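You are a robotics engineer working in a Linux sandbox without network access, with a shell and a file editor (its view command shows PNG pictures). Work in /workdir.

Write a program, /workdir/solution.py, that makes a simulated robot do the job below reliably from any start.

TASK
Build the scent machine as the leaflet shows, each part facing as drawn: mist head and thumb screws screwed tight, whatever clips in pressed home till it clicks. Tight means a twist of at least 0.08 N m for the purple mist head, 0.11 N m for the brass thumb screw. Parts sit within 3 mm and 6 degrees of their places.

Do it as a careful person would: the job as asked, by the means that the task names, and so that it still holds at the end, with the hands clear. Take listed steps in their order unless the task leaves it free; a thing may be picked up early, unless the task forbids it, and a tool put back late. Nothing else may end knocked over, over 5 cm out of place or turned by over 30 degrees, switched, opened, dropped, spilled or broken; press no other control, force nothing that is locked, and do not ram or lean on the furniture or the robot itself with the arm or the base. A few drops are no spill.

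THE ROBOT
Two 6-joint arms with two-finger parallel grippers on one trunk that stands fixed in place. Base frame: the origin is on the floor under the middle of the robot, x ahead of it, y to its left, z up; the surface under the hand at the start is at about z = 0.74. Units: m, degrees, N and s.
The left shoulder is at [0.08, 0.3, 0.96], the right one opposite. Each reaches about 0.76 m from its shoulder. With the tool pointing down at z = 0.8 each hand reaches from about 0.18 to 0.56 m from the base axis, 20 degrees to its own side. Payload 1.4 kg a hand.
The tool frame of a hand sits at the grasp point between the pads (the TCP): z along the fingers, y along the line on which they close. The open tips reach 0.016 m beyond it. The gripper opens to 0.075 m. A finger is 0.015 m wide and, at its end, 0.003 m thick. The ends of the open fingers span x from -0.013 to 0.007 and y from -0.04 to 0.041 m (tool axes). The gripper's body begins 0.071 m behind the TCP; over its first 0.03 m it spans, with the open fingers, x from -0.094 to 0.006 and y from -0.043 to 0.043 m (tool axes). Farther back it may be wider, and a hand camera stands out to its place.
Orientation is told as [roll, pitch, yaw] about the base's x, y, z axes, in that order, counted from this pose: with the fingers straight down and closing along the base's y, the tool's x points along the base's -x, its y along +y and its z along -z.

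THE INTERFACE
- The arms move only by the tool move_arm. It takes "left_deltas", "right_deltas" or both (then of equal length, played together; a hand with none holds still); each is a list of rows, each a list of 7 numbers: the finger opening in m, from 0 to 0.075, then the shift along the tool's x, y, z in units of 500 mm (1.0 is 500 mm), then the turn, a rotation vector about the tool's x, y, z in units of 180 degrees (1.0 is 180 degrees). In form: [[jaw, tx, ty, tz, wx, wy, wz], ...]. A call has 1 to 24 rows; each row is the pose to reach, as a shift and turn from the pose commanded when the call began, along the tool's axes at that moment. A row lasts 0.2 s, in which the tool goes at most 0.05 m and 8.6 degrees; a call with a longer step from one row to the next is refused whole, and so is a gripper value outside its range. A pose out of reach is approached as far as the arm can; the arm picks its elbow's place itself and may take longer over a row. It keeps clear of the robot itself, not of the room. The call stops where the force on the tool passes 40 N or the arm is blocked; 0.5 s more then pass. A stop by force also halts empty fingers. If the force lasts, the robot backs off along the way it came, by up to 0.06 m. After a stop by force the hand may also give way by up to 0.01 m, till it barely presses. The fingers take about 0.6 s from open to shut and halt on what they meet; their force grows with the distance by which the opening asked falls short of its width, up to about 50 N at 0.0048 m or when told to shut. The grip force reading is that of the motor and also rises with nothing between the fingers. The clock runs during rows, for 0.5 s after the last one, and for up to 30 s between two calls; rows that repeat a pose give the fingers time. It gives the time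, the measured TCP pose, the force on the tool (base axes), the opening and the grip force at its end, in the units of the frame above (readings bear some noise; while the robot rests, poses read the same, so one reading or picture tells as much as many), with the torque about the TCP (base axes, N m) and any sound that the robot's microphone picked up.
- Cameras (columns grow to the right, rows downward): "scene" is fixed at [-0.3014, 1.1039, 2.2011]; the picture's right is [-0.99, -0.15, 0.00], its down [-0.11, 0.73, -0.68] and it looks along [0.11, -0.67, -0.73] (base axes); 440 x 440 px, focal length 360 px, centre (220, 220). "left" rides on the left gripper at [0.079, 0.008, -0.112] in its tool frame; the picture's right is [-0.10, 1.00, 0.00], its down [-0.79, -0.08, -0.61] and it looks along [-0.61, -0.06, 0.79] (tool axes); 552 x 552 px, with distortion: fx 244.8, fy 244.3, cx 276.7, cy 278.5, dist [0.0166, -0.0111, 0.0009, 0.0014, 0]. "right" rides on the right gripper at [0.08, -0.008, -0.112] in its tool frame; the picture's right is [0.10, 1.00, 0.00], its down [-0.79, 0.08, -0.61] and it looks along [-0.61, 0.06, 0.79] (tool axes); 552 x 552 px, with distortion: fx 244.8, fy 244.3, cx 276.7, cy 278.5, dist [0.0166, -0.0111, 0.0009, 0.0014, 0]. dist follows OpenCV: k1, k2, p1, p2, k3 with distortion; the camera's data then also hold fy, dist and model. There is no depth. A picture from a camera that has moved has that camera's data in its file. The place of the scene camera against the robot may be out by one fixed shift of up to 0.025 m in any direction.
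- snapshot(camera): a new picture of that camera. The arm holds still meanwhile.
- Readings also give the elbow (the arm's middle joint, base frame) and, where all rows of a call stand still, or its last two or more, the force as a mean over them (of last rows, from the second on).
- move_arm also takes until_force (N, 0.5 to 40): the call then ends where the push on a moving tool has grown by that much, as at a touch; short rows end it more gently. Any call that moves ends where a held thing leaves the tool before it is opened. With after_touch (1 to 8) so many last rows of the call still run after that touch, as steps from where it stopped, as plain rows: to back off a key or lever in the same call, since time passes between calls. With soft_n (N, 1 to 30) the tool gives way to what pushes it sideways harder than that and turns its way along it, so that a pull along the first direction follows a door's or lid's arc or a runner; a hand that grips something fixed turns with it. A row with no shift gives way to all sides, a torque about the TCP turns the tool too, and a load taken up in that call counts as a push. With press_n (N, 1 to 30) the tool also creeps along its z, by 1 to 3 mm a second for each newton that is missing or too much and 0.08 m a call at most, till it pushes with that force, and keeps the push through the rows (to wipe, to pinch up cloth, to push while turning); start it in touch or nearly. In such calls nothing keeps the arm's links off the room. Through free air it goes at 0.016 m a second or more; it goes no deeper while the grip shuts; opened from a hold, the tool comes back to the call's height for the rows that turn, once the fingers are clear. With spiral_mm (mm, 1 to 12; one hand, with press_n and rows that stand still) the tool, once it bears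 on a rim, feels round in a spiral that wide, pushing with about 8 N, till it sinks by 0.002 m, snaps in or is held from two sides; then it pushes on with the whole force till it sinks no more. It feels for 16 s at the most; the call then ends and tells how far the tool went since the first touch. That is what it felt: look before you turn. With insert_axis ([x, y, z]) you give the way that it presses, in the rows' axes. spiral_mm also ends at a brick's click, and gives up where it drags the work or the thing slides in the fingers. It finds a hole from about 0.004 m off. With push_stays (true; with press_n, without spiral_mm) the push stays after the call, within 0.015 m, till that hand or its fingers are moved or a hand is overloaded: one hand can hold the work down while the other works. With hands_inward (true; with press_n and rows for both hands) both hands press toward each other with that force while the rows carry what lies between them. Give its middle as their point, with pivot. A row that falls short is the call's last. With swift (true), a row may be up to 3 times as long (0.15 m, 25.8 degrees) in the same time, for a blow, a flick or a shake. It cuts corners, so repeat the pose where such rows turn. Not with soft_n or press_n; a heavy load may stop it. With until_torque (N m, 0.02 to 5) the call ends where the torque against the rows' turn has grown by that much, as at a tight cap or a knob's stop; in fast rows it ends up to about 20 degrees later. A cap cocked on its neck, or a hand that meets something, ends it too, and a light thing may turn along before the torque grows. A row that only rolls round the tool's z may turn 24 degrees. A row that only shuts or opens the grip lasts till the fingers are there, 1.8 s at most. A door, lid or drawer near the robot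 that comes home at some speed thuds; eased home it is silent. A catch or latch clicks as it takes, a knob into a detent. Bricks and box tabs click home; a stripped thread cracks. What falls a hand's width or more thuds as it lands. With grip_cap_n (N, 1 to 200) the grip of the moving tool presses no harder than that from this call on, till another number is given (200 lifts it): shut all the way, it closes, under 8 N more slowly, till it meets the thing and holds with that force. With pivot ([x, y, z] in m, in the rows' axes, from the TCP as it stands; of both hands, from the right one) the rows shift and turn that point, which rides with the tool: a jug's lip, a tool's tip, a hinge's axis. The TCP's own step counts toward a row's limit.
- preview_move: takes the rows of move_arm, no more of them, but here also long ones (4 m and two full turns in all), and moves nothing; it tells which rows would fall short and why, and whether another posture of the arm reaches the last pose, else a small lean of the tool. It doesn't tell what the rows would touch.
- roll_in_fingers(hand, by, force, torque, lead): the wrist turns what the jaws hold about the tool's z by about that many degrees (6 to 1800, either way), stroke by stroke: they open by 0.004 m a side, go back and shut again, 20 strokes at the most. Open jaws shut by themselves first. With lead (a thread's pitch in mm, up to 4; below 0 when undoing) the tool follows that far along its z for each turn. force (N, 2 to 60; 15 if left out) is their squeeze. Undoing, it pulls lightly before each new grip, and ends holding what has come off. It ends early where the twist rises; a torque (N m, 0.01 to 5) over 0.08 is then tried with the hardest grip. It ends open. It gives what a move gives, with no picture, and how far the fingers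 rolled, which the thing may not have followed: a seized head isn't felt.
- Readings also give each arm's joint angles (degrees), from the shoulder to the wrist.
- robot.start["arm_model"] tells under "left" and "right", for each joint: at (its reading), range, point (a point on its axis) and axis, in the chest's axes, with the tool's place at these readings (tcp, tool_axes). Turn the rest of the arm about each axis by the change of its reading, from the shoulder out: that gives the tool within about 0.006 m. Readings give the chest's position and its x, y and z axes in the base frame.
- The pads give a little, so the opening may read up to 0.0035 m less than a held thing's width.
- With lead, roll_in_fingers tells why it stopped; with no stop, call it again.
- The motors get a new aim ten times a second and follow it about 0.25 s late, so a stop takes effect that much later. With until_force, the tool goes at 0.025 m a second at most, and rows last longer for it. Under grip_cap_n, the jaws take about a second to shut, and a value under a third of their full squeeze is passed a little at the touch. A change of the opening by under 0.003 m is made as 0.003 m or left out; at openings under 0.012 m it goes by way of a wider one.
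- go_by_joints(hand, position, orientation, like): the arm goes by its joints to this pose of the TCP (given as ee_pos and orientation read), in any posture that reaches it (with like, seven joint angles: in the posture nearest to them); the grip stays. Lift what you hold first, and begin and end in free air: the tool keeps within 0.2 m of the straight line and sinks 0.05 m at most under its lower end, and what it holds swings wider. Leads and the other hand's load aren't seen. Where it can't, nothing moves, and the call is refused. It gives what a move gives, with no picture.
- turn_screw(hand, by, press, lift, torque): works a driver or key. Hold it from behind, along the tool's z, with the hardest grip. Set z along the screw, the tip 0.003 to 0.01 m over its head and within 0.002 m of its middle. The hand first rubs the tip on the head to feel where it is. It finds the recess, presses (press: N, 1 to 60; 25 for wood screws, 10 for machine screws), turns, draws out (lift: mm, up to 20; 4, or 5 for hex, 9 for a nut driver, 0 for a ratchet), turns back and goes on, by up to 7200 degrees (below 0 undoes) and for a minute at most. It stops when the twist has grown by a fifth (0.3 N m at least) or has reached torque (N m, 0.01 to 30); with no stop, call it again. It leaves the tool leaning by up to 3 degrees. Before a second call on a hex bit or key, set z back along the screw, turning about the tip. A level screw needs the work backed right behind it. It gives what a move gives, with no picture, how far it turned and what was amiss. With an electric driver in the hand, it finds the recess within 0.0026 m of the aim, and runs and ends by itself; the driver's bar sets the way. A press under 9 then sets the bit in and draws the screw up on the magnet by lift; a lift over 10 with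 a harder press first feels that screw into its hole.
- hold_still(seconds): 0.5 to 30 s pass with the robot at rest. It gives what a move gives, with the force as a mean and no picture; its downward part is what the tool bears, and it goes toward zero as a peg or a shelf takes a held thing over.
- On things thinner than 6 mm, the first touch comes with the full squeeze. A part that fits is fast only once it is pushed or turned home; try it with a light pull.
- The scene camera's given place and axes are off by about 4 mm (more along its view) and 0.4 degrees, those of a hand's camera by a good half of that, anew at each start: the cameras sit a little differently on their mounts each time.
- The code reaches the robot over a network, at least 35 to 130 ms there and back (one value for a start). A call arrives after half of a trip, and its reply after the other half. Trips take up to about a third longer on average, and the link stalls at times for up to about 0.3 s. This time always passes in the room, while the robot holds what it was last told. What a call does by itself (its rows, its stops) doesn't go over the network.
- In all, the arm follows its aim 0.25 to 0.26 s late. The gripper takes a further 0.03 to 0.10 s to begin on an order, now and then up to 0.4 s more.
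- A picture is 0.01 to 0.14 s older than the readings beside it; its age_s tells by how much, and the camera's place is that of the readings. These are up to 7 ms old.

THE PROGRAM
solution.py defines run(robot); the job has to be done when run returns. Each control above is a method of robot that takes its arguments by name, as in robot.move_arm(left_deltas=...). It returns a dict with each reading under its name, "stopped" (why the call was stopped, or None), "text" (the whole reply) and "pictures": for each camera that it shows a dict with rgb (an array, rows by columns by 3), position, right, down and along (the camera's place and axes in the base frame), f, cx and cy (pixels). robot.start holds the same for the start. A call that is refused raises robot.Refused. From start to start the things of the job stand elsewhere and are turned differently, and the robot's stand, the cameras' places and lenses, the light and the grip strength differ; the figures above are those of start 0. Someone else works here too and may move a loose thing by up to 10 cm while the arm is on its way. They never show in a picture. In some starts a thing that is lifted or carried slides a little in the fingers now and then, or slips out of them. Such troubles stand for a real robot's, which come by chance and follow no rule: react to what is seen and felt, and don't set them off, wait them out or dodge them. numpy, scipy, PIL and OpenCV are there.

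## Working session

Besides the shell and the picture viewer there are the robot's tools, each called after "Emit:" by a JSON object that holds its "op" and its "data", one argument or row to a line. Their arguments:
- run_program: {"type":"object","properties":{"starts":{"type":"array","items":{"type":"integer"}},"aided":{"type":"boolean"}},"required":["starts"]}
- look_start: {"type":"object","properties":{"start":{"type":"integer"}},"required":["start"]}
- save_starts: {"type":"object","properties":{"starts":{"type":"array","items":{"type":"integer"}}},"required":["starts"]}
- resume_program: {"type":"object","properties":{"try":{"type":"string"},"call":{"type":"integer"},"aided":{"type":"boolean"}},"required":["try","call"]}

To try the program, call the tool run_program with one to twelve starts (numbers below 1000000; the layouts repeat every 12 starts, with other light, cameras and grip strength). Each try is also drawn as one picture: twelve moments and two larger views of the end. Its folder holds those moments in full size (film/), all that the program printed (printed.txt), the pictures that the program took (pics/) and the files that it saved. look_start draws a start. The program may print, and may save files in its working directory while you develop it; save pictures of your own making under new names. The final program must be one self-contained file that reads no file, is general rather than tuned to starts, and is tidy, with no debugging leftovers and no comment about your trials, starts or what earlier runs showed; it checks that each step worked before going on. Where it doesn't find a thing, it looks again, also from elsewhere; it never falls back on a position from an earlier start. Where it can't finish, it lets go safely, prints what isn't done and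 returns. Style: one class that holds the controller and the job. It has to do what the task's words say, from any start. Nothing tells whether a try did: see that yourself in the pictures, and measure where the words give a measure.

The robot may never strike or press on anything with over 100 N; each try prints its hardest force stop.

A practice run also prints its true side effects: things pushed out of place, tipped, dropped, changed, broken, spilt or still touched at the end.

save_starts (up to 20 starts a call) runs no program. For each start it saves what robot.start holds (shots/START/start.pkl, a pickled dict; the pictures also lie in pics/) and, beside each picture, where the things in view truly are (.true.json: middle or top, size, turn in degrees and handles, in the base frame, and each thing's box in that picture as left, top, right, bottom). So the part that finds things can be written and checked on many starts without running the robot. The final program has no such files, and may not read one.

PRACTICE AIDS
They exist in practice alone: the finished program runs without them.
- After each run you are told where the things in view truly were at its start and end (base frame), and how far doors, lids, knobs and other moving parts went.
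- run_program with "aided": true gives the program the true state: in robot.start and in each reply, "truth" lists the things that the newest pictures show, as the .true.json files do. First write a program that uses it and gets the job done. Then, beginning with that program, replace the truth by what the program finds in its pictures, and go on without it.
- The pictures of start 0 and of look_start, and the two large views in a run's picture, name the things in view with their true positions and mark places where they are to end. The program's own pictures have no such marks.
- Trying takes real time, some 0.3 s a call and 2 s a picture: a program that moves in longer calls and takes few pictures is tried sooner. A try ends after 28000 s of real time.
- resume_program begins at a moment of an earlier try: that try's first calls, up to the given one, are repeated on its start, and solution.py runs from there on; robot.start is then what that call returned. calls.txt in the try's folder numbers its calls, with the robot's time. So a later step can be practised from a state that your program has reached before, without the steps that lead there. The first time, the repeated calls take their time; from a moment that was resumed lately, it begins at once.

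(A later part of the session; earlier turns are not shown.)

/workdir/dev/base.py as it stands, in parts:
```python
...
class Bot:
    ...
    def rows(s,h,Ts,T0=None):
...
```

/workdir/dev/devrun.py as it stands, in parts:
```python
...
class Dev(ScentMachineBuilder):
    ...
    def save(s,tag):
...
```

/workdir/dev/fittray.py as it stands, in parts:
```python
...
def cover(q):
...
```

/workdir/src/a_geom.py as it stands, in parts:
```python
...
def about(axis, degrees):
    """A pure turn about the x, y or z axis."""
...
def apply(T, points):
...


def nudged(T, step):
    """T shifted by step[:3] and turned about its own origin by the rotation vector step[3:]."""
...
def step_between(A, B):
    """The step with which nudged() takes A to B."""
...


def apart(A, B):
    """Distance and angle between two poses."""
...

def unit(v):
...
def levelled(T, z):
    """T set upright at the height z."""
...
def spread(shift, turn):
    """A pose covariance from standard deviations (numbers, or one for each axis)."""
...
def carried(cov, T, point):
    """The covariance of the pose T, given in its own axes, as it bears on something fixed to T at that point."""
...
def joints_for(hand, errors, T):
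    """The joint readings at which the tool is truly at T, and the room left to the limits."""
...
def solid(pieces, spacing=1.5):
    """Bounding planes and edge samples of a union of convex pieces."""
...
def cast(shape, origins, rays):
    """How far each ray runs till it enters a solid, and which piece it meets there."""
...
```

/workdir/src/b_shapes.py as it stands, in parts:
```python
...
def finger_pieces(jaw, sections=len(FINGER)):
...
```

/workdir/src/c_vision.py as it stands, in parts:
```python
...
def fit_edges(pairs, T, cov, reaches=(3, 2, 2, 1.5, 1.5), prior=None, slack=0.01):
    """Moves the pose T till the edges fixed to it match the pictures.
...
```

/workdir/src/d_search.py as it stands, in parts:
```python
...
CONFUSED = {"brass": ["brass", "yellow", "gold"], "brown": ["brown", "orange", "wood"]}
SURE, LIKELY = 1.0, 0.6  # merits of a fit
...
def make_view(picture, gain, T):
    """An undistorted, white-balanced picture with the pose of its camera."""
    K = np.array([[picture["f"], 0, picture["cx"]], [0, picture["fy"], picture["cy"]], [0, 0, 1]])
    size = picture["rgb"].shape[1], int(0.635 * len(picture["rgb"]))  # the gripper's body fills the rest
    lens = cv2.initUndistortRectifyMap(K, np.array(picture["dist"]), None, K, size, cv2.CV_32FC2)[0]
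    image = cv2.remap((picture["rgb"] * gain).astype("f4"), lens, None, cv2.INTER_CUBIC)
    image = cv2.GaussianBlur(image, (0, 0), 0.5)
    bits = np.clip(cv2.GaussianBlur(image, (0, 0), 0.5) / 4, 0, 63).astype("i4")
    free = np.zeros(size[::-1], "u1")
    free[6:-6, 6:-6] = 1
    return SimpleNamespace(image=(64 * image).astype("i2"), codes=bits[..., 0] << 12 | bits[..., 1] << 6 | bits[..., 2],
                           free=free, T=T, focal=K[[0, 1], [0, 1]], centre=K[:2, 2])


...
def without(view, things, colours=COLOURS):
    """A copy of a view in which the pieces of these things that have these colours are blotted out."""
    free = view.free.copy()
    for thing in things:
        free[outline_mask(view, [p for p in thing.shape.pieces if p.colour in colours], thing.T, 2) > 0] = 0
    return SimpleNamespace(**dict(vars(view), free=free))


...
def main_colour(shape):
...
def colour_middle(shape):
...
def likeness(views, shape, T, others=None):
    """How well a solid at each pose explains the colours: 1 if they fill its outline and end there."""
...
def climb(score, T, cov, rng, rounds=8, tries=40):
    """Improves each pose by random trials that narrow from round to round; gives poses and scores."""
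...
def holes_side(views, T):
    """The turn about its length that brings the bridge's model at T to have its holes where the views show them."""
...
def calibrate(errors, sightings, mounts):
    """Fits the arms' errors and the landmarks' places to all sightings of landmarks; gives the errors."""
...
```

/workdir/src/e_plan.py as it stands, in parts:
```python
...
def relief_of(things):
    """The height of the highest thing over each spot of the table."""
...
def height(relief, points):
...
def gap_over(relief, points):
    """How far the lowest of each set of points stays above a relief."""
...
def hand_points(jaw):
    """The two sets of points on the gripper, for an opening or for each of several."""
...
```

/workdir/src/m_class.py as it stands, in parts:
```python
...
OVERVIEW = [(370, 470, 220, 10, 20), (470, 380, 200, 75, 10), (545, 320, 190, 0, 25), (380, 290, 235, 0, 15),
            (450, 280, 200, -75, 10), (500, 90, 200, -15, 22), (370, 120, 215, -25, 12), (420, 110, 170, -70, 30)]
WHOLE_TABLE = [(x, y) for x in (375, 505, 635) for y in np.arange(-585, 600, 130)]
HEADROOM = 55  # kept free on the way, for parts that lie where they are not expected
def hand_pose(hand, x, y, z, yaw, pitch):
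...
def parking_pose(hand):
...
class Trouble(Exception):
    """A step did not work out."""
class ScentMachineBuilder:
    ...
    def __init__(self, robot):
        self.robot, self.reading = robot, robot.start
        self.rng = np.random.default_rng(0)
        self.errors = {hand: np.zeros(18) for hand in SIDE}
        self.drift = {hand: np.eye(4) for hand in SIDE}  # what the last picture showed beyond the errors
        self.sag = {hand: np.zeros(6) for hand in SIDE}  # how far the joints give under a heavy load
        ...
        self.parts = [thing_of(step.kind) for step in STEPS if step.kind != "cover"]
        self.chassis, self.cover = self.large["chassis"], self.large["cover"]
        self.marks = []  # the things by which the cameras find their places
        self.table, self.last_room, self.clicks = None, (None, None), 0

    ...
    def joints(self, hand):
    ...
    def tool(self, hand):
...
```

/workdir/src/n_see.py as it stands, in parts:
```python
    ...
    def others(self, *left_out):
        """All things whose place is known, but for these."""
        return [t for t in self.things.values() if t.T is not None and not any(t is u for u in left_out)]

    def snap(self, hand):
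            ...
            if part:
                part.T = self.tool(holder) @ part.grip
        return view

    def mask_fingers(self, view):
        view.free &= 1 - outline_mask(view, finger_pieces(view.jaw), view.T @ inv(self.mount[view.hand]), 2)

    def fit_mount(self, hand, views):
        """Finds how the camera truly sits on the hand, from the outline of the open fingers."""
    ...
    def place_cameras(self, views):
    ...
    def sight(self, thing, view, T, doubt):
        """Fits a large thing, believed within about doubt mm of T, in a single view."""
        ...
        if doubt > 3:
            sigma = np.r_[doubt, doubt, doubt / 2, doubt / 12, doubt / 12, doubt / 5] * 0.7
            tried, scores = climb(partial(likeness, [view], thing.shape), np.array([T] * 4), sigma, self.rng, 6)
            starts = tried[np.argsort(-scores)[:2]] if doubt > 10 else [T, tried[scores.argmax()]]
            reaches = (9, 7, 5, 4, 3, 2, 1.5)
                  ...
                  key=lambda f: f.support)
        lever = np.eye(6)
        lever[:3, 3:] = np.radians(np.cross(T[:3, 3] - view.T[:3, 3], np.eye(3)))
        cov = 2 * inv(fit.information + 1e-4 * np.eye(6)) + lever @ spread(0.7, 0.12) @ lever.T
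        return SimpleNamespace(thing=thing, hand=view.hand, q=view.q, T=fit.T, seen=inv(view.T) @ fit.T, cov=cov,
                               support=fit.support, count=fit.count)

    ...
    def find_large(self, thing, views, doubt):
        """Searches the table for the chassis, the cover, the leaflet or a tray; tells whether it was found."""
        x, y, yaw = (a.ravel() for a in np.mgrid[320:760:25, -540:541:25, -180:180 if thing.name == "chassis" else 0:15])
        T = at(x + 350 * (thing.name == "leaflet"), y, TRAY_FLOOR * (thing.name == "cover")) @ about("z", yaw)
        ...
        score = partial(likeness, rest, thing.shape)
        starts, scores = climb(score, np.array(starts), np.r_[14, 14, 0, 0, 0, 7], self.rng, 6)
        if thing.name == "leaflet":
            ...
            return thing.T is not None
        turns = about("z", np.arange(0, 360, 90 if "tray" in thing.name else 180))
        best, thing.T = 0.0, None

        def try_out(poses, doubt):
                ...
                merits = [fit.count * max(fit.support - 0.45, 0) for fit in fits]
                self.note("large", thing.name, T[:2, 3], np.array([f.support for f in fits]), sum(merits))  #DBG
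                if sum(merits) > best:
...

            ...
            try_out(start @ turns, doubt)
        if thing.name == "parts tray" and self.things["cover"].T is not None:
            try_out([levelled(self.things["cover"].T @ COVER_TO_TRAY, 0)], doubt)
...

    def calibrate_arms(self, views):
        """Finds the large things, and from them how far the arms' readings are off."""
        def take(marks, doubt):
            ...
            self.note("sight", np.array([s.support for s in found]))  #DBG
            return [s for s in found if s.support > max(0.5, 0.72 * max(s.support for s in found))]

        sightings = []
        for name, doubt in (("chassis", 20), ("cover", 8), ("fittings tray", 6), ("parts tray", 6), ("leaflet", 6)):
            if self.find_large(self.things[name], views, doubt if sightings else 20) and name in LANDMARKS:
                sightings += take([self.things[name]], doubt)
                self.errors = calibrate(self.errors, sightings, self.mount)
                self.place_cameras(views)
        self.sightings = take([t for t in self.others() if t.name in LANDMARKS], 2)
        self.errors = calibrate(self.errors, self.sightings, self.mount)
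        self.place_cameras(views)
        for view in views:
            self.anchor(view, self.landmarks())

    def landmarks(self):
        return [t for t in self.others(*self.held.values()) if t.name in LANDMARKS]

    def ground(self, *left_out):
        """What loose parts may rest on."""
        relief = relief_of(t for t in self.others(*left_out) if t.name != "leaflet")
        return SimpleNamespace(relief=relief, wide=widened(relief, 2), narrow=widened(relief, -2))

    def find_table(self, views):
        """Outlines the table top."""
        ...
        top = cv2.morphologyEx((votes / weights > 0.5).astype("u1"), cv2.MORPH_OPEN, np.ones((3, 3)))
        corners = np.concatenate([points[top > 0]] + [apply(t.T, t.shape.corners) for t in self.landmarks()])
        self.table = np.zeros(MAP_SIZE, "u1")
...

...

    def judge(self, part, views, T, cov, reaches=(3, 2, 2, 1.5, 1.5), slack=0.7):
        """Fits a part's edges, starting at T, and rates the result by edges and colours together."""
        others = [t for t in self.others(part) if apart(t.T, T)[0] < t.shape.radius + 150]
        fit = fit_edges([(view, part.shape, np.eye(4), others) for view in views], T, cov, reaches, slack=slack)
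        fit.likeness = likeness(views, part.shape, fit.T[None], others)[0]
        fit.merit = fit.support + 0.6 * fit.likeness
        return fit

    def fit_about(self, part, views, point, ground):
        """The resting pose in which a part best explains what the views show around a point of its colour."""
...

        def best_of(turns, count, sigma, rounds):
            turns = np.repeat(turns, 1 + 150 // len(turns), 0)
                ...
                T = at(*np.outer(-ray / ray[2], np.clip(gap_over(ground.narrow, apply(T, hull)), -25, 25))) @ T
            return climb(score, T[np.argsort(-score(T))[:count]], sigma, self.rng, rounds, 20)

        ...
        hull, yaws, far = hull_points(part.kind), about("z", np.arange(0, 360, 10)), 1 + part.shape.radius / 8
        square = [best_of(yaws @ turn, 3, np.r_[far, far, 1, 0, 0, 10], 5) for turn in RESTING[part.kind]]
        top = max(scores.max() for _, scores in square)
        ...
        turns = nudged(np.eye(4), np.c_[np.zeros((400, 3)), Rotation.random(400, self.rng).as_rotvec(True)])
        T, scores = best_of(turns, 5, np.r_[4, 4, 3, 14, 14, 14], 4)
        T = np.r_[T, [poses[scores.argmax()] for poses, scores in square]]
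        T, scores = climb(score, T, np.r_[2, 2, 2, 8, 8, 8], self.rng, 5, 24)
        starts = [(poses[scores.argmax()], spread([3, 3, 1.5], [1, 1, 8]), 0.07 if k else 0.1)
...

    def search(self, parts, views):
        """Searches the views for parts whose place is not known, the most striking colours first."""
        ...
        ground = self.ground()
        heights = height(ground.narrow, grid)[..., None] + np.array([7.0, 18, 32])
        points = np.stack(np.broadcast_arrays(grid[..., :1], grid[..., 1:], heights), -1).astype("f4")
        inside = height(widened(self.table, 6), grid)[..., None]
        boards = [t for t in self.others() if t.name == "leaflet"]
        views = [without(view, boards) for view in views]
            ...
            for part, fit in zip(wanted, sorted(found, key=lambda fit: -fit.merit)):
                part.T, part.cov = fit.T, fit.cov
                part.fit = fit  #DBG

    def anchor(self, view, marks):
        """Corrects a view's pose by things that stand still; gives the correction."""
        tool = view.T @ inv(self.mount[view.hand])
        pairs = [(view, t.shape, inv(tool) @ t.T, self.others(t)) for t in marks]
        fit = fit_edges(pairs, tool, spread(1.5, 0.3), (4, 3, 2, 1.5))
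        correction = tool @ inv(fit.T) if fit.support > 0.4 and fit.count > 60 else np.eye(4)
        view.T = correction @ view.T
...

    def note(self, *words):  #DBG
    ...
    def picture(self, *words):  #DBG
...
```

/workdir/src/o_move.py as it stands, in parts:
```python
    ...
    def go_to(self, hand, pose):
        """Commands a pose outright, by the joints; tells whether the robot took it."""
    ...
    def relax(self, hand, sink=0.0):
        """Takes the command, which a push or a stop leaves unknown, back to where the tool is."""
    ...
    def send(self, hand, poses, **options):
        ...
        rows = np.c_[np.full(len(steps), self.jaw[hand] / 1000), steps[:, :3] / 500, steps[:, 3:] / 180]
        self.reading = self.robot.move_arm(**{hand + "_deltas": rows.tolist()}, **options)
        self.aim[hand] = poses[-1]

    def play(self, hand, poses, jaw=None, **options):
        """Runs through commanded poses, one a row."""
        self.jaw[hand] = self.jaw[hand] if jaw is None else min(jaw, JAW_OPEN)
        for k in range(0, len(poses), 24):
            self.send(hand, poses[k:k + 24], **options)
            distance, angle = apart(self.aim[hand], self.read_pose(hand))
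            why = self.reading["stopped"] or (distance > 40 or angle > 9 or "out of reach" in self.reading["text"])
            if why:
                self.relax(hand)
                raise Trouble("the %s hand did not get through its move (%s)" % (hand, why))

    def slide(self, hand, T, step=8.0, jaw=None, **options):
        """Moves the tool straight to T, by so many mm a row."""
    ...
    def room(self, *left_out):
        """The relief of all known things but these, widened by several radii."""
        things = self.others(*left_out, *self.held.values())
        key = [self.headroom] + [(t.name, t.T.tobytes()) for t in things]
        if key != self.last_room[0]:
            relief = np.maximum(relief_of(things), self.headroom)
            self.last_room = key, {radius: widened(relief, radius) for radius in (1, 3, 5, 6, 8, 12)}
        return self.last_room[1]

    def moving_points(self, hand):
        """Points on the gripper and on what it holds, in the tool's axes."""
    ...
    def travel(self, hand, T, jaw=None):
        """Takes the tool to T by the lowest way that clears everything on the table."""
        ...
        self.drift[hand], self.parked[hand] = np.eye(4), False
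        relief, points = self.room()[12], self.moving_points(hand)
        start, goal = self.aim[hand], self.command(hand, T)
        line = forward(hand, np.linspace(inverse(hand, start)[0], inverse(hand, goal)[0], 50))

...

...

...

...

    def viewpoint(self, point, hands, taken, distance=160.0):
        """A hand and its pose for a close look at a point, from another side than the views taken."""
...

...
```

```bash
cd /workdir && python3 - <<'E'
def sub(f,a,b):
    s=open(f).read();assert a in s,(f,a);open(f,'w').write(s.replace(a,b,1))
f='src/m_class.py'
sub(f,'''        self.marks = []  #''','''        self.chassis.place = np.eye(4)
        self.marks = []  #''')
f='src/c_vision.py'
sub(f,'''    for thing in things:
        i = np.flatnonzero(clear)''','''    for thing in (*things, *view.screens):
        i = np.flatnonzero(clear)''')
f='src/d_search.py'
sub(f,'''free=free, T=T, focal=K[[0, 1], [0, 1]], centre=K[:2, 2])''','''free=free, T=T, focal=K[[0, 1], [0, 1]], centre=K[:2, 2], screens=())''')
f='src/n_see.py'
sub(f,'''        return [t for t in self.things.values() if t.T is not None and not any(t is u for u in left_out)]
''','''        return [t for t in (*self.large.values(), *self.parts) if t.T is not None and all(t is not u for u in left_out)]
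''')
sub(f,'''                part.T = self.tool(holder) @ part.grip
        return view
''','''                part.T = self.tool(holder) @ part.grip
                if holder != hand:
                    view.screens = [SimpleNamespace(shape=solid(finger_pieces(part.width), 20), T=self.tool(holder))]
        return view
''')
sub(f,'''            sigma = np.r_[doubt, doubt, doubt / 2, doubt / 12, doubt / 12, doubt / 5] * 0.7
            tried, scores = climb(partial(likeness, [view], thing.shape), np.array([T] * 4), sigma, self.rng, 6)
''','''            cov = spread([0.7, 0.7, 0.35], [0.06, 0.06, 0.14]) * doubt ** 2
            tried, scores = climb(partial(likeness, [view], thing.shape), np.array([T] * 4), cov, self.rng, 6)
''')
sub(f,'''        lever = np.eye(6)
        lever[:3, 3:] = np.radians(np.cross(T[:3, 3] - view.T[:3, 3], np.eye(3)))
        cov = 2 * inv(fit.information + 1e-4 * np.eye(6)) + lever @ spread(0.7, 0.12) @ lever.T
''','''        cov = 2 * inv(fit.information + 1e-4 * np.eye(6)) + carried(spread(0.7, 0.12), view.T, T[:3, 3])
''')
s=open(f).read()
s=s.replace('thing.name ==','thing.kind ==').replace('"tray" in thing.name','"tray" in thing.kind').replace('"large", thing.name','"large", thing.kind').replace('self.things["cover"]','self.cover').replace('t.name != "leaflet"','t.kind != "leaflet"')
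s=s.replace('np.r_[14, 14, 0, 0, 0, 7]','spread([14, 14, 0], [0, 0, 7])')
s=s.replace('np.r_[far, far, 1, 0, 0, 10]','spread([far, far, 1], [0, 0, 10])').replace('np.r_[4, 4, 3, 14, 14, 14]','spread([4, 4, 3], 14)').replace('np.r_[2, 2, 2, 8, 8, 8]','spread(2, 8)')
s=s.replace('def best_of(turns, count, sigma, rounds)','def best_of(turns, count, cov, rounds)').replace('[:count]], sigma, self.rng','[:count]], cov, self.rng')
s=s.replace('''        for name, doubt in (("chassis", 20), ("cover", 8), ("fittings tray", 6), ("parts tray", 6), ("leaflet", 6)):
            if self.find_large(self.things[name], views, doubt if sightings else 20) and name in LANDMARKS:
                sightings += take([self.things[name]], doubt)
                self.errors = calibrate(self.errors, sightings, self.mount)
                self.place_cameras(views)
        self.sightings = take([t for t in self.others() if t.name in LANDMARKS], 2)
        self.errors = calibrate(self.errors, self.sightings, self.mount)
        self.place_cameras(views)
        for view in views:
            self.anchor(view, self.landmarks())

    def landmarks(self):
        return [t for t in self.others(*self.held.values()) if t.name in LANDMARKS]
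''','''        for thing in self.large.values():
            doubt = 7 if sightings else 20
            if self.find_large(thing, views, doubt) and thing.kind in LANDMARKS:
                sightings += take([thing], doubt)
                if sightings:
                    self.errors = calibrate(self.errors, sightings, self.mount)
                    self.place_cameras(views)
        self.marks = [thing for thing in self.others() if thing.kind in LANDMARKS]
        sightings = take(self.marks, 2)
        if sightings:
            self.errors = calibrate(self.errors, sightings, self.mount)
            self.place_cameras(views)
        for view in views:
            self.anchor(view)
''')
s=s.replace('for t in self.landmarks()])','for t in self.marks])')
s=s.replace('''    def judge(self, part, views, T, cov, reaches=(3, 2, 2, 1.5, 1.5), slack=0.7):
        """Fits a part's edges, starting at T, and rates the result by edges and colours together."""
        others = [t for t in self.others(part) if apart(t.T, T)[0] < t.shape.radius + 150]
        fit = fit_edges([(view, part.shape, np.eye(4), others) for view in views], T, cov, reaches, slack=slack)
        fit.likeness = likeness(views, part.shape, fit.T[None], others)[0]
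        fit.merit = fit.support + 0.6 * fit.likeness
        return fit
''','''    def judge(self, part, views, T, cov, prior=None):
        """Fits a part's edges, starting at T, and rates the result by edges and colours together."""
        others = [t for t in self.others(part) if apart(t.T, T)[0] < t.shape.radius + 150]
        pairs = [(view, part.shape, np.eye(4), others) for view in views]
        fit = fit_edges(pairs, T, cov, prior=prior, slack=0.8 if len(views) > 1 else 0.2)
        fit.likeness = likeness(views, part.shape, fit.T[None], others)[0]
        fit.merit = fit.support + 0.6 * fit.likeness
        return fit

    def refit(self, part, views, T, cov):
        """The best of several fits of a part that is believed at T with this covariance."""
        def surprise(poses):
            off = step_between(T, poses)
            return 0.006 * (off @ inv(cov) * off).sum(-1)

        coloured = climb(lambda poses: likeness(views, part.shape, poses) - surprise(poses),
                         np.array([T] * 3), cov, self.rng, 6)[0]
        drawn = nudged(T, self.rng.multivariate_normal(np.zeros(6), cov, 6))
        fits = [self.judge(part, views, start, cov, T) for start in (T, *coloured, *drawn)]
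        return max(fits, key=lambda fit: fit.merit - surprise(fit.T))
''')
s=s.replace('np.array([7.0, 18, 32])','np.array([7.0, 18, 31, 43])').replace('''[t for t in self.others() if t.name == "leaflet"]''','''[t for t in self.others() if t.kind == "leaflet"]''')
s=s.replace('''                part.T, part.cov = fit.T, fit.cov
                part.fit = fit  #DBG
''','''                part.T, part.merit = fit.T, fit.merit
                part.fit = fit  #DBG
''')
s=s.replace('''    def anchor(self, view, marks):
        """Corrects a view's pose by things that stand still; gives the correction."""''','''    def anchor(self, view):
        """Corrects a view's pose by the things that stand still; gives the correction."""''')
s=s.replace('''self.others(t)) for t in marks]
        fit = fit_edges(pairs, tool, spread(1.5, 0.3), (4, 3, 2, 1.5))
        correction = tool @ inv(fit.T) if fit.support > 0.4 and fit.count > 60 else np.eye(4)''','''self.others(t)) for t in self.marks]
        fit = fit_edges(pairs, tool, spread(1.2, 0.25), (4, 3, 2, 1.5))
        correction = tool @ inv(fit.T) if fit.support > 0.45 and fit.count > 80 else np.eye(4)''')
s=s.replace('''0.72 * max(s.support for s in found))]''','''0.72 * max(s.support for s in found))]''')
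open(f,'w').write(s)

f='src/o_move.py'
sub(f,'''        self.reading = self.robot.move_arm(**{hand + "_deltas": rows.tolist()}, **options)
        self.aim[hand] = poses[-1]
''','''        try:
            self.reading = self.robot.move_arm(**{hand + "_deltas": rows.tolist()}, **options)
        except self.robot.Refused as refusal:
            raise Trouble("a move of the %s hand was refused (%s)" % (hand, refusal))
        self.aim[hand] = poses[-1]
        self.clicks += any(sound in self.reading["text"].partition("heard")[2] for sound in ("snap", "click"))
''')
sub(f,'''            if why:
                self.relax(hand)
                raise Trouble("the %s hand did not get through its move (%s)" % (hand, why))
''','''            if why:
                raise Trouble("the %s hand did not get through its move (%s)" % (hand, self.reading["stopped"]))
''')
sub(f,'''            why = self.reading["stopped"] or (distance > 40 or angle > 9 or "out of reach" in self.reading["text"])
            if why:
''','''            if self.reading["stopped"] or "out of reach" in self.reading["text"] or distance > 40 or angle > 9:
''')
sub(f,'''        key = [self.headroom] + [(t.name, t.T.tobytes()) for t in things]
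        if key != self.last_room[0]:
            relief = np.maximum(relief_of(things), self.headroom)
''','''        key = [thing.T.tobytes() for thing in things]
        if key != self.last_room[0]:
            relief = relief_of(things)
''')
sub(f,'''        relief, points = self.room()[12], self.moving_points(hand)
''','''        relief, points = np.maximum(self.room()[12], HEADROOM), self.moving_points(hand)
''')
s=open(f).read();s=s[:s.index('    def viewpoint(')]+'''    def viewpoint(self, hand, point, taken, distance, part):
        """A hand's pose for a close look at a point, from another side than the views taken; None if there is none."""
        yaw, pitch, far = (a.ravel() for a in np.meshgrid(np.arange(0, 360, 15), (0, 15, 30, 42), (1, 1.2, 1.5)))
        T = at(*point) @ about("z", yaw) @ about("y", -pitch) @ DOWN
        T = T @ at(*-apply(self.mount[hand], np.outer(far * distance, unit(np.array([0, -0.42, 1])))).T)
        q, spare = joints_for(hand, self.errors[hand], T)
        eyes = (T @ self.mount[hand])[:, :3, 3]
        cost = (3 * far + np.abs(pitch - 28) / 40 + np.abs(q - self.joints(hand)).max(1) / 150
                + 0.3 * np.maximum(8 - spare, 0) + 0.3 * self.rng.random(len(T)))
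        for view in taken:
            cost += 5 * np.maximum(unit(eyes - point) @ unit(view.T[:3, 3] - point) - 0.6, 0)
        for thing in self.others(part):
            run = cast(thing.shape, apply(inv(thing.T), eyes), unit(point - eyes) @ thing.T[:3, :3])[0]
            cost += 4 * (run < norm(point - eyes, axis=1) - 12)
        relief = np.maximum(self.room()[12], HEADROOM)
        clear = gap_over(relief, apply(T, np.concatenate(hand_points(JAW_OPEN))[::2])) > 22
        cost[~clear | (spare < 2)] = np.inf
        return T[cost.argmin()] if np.isfinite(cost.min()) else None

    def view_from(self, hand):
        view = self.snap(hand)
        self.mask_fingers(view)
        return view

    def look(self, hand):
        """A view from where the hand is, corrected by the landmarks in it."""
        view = self.view_from(hand)
        self.drift[hand] = self.anchor(view) @ self.drift[hand]
        return view

    def look_at(self, point, taken=(), distance=160.0, part=None):
        """A list of one close view of a point, or an empty one where no hand gets there."""
        for hand in sorted(SIDE, key=lambda hand: -SIDE[hand] * point[1]):
            T = self.viewpoint(hand, point, taken, distance, part)
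            if T is not None:
                self.travel(hand, T, JAW_OPEN)
                return [self.look(hand)]
        return []
'''
open(f,'w').write(s)
E
cat > src/p_survey.py <<'E'

    # ------------------------------------------------------------ finding things

    def overview(self, lift):
        """Pictures of the whole table from well above it."""
        views = []
        for hand in SIDE:
            for x, y, z, yaw, pitch in OVERVIEW:
                self.travel(hand, hand_pose(hand, x, y, z + lift, yaw, pitch), JAW_OPEN)
                views.append(self.snap(hand))
        return views

    def sweep(self, spots, earlier=()):
        """Close views of many spots on the table, from other sides than the earlier ones."""
        views = []
        for side in sorted(SIDE, key=self.parked.get):
            for x, y in sorted((s for s in spots if (s[1] > 0) == (side == "left")), key=lambda s: (abs(s[1]), s[0])):
                point = np.array([x, y, 0.0])
                point[2] = 10 + height(self.room()[1], point)
                if height(self.table, point) and point[2] < 130:
                    near = [view for view in (*earlier, *views) if norm(view.point - point) < 200]
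                    for view in self.look_at(point, near, 175):
                        view.point = point
                        views.append(view)
        return views

    def take_stock(self):
        """Finds the large things, calibrates the arms on them and finds the parts."""
        for hand in SIDE:
            self.parked[hand] = self.go_to(hand, parking_pose(hand))
        views = self.overview(0)
        for hand in SIDE:
            self.fit_mount(hand, [view for view in views if view.hand == hand][::2])
        for lift in (25, -15, None):
            self.place_cameras(views)
            for view in views:
                self.mask_fingers(view)
            self.calibrate_arms(views)
            if len(self.marks) == len(LANDMARKS) and self.cover.T is not None or lift is None:
                break
            views += self.overview(lift)
        if self.chassis.T is None or self.cover.T is None:
            raise Trouble("the chassis or the cover is not to be seen")
        self.find_table(views)
        close = self.sweep(WHOLE_TABLE)
        self.marks = [thing for thing in self.marks if thing is not self.chassis]
        self.search(self.parts, views + close)
        self.views = views + close  #DBG
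        self.save("stock")  #DBG
        for part in self.parts:
            if part.T is not None and part.merit < SURE:
                close += self.examine(part)
        for spots in ([], np.add(WHOLE_TABLE, (-30, 65))):
            missing = [part for part in self.parts if part.T is None]
            if missing:
                close += self.sweep(spots, close)
                self.search(missing, views + close)

    def examine(self, part):
        """Takes close views of a part from several sides and gives them; forgets its pose if it is not there."""
        views, point = [], apply(part.T, colour_middle(part.shape)[None])[0]
        for _ in range(4 if part.kind == "bridge" else 2):
            for view in self.look_at(point, views, 150, part):
                view.point = point
                views.append(view)
        if not views:
            return views
        colour, ground = main_colour(part.shape), self.ground(part)
        rest = [without(view, self.others(part), CONFUSED.get(colour, [colour])) for view in views]
        fits = [self.refit(part, views, part.T, spread([3, 3, 1.5], 4)), self.fit_about(part, rest, point, ground)]
        self.note("examine", part.kind, [(round(f.merit, 2), round(f.support, 2), step_between(part.T, f.T)) for f in fits if f])  #DBG
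        fit = max((fit for fit in fits if fit), key=lambda fit: fit.merit)
        if part.kind == "bridge":
            fit.T = fit.T @ holes_side(views, fit.T)
        for view in views: self.picture(view, part, fit.T, "examine")  #DBG
        part.T, part.merit = fit.T if fit.merit > LIKELY else None, fit.merit
        return views

    def locate(self, part):
        """Makes sure where a loose part is, searching ever farther afield if it is not where it was."""
        rounds, views = [WHOLE_TABLE, np.add(WHOLE_TABLE, (-30, 65))], []
        if part.T is not None:
            ring = apply(about("z", np.arange(0, 360, 60)), np.array([[100.0, 0, 0]]))[:, 0]
            rounds = [[], (part.T[:3, 3] + ring)[:, :2]] + rounds
            views += self.examine(part)
        for spots in rounds:
            if part.T is not None:
                return
            views += self.sweep(spots, views)
            for _ in range(3):
                self.search([part], views)
                if part.T is None:
                    break
                views += self.examine(part)
                if part.T is not None:
                    return
        raise Trouble("the %s is not to be found" % part.kind)

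    def move_machine(self, T):
        """Notes where the chassis is, with all that is in it."""
        for thing in (self.chassis, self.cover, *self.parts):
            if thing.place is not None:
                thing.T = None if T is None else T @ thing.place

    def base(self):
        """What shows best where the machine is."""
        return self.chassis if self.cover.place is None else self.cover

    def locate_large(self, thing):
        """Makes sure where the chassis or the cover is, and searches the table for it if it has been moved."""
        last, views = thing.T, []
        for _ in range(2):
            views += self.look_at(last[:3, 3] + [0, 0, 0.7 * thing.shape.corners[:, 2].max()], views, 230, thing)
        seen = max((self.sight(thing, view, last, 7) for view in views), key=lambda s: s.support, default=None)
        self.note("large", thing.kind, seen and (seen.support, step_between(last, seen.T)))  #DBG
        if seen and seen.support > 0.55:
            thing.T = seen.T
        else:
            views += self.overview(20)
            for view in views:
                self.mask_fingers(view)
            if thing.place is not None:
                self.move_machine(None)
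            if not self.find_large(thing, views, 10):
                thing.T = last
        if thing.place is not None:
            self.move_machine(levelled(thing.T @ inv(thing.place), 0))
        self.machine_known |= thing is self.base()

    def register(self, hand, doubt=1.0):
        """A view from where the hand is, by which the machine's place is set as this arm finds it."""
        view, base = self.view_from(hand), self.base()
        for doubt in (doubt, 6, 12):
            seen = self.sight(base, view, base.T, doubt)
            self.note("register", doubt, seen.support, seen.count, step_between(base.T, seen.T))  #DBG
            if seen.support > 0.55:
                break
        else:
            self.picture(view, base, seen.T, "lost")  #DBG
            self.machine_known = False
            raise Trouble("the machine is not where it was")
        level = levelled(seen.T, base.T[2, 3])
        self.drift[hand], view.T = (level @ inv(seen.T) @ T for T in (self.drift[hand], view.T))
        self.move_machine(level @ inv(base.place))
        return view
E
sed -i 's/self.table, self.last_room, self.clicks = None, (None, None), 0/self.table, self.last_room, self.machine_known, self.clicks = None, (None, None), True, 0/' src/m_class.py
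```

```text
(no output)
```

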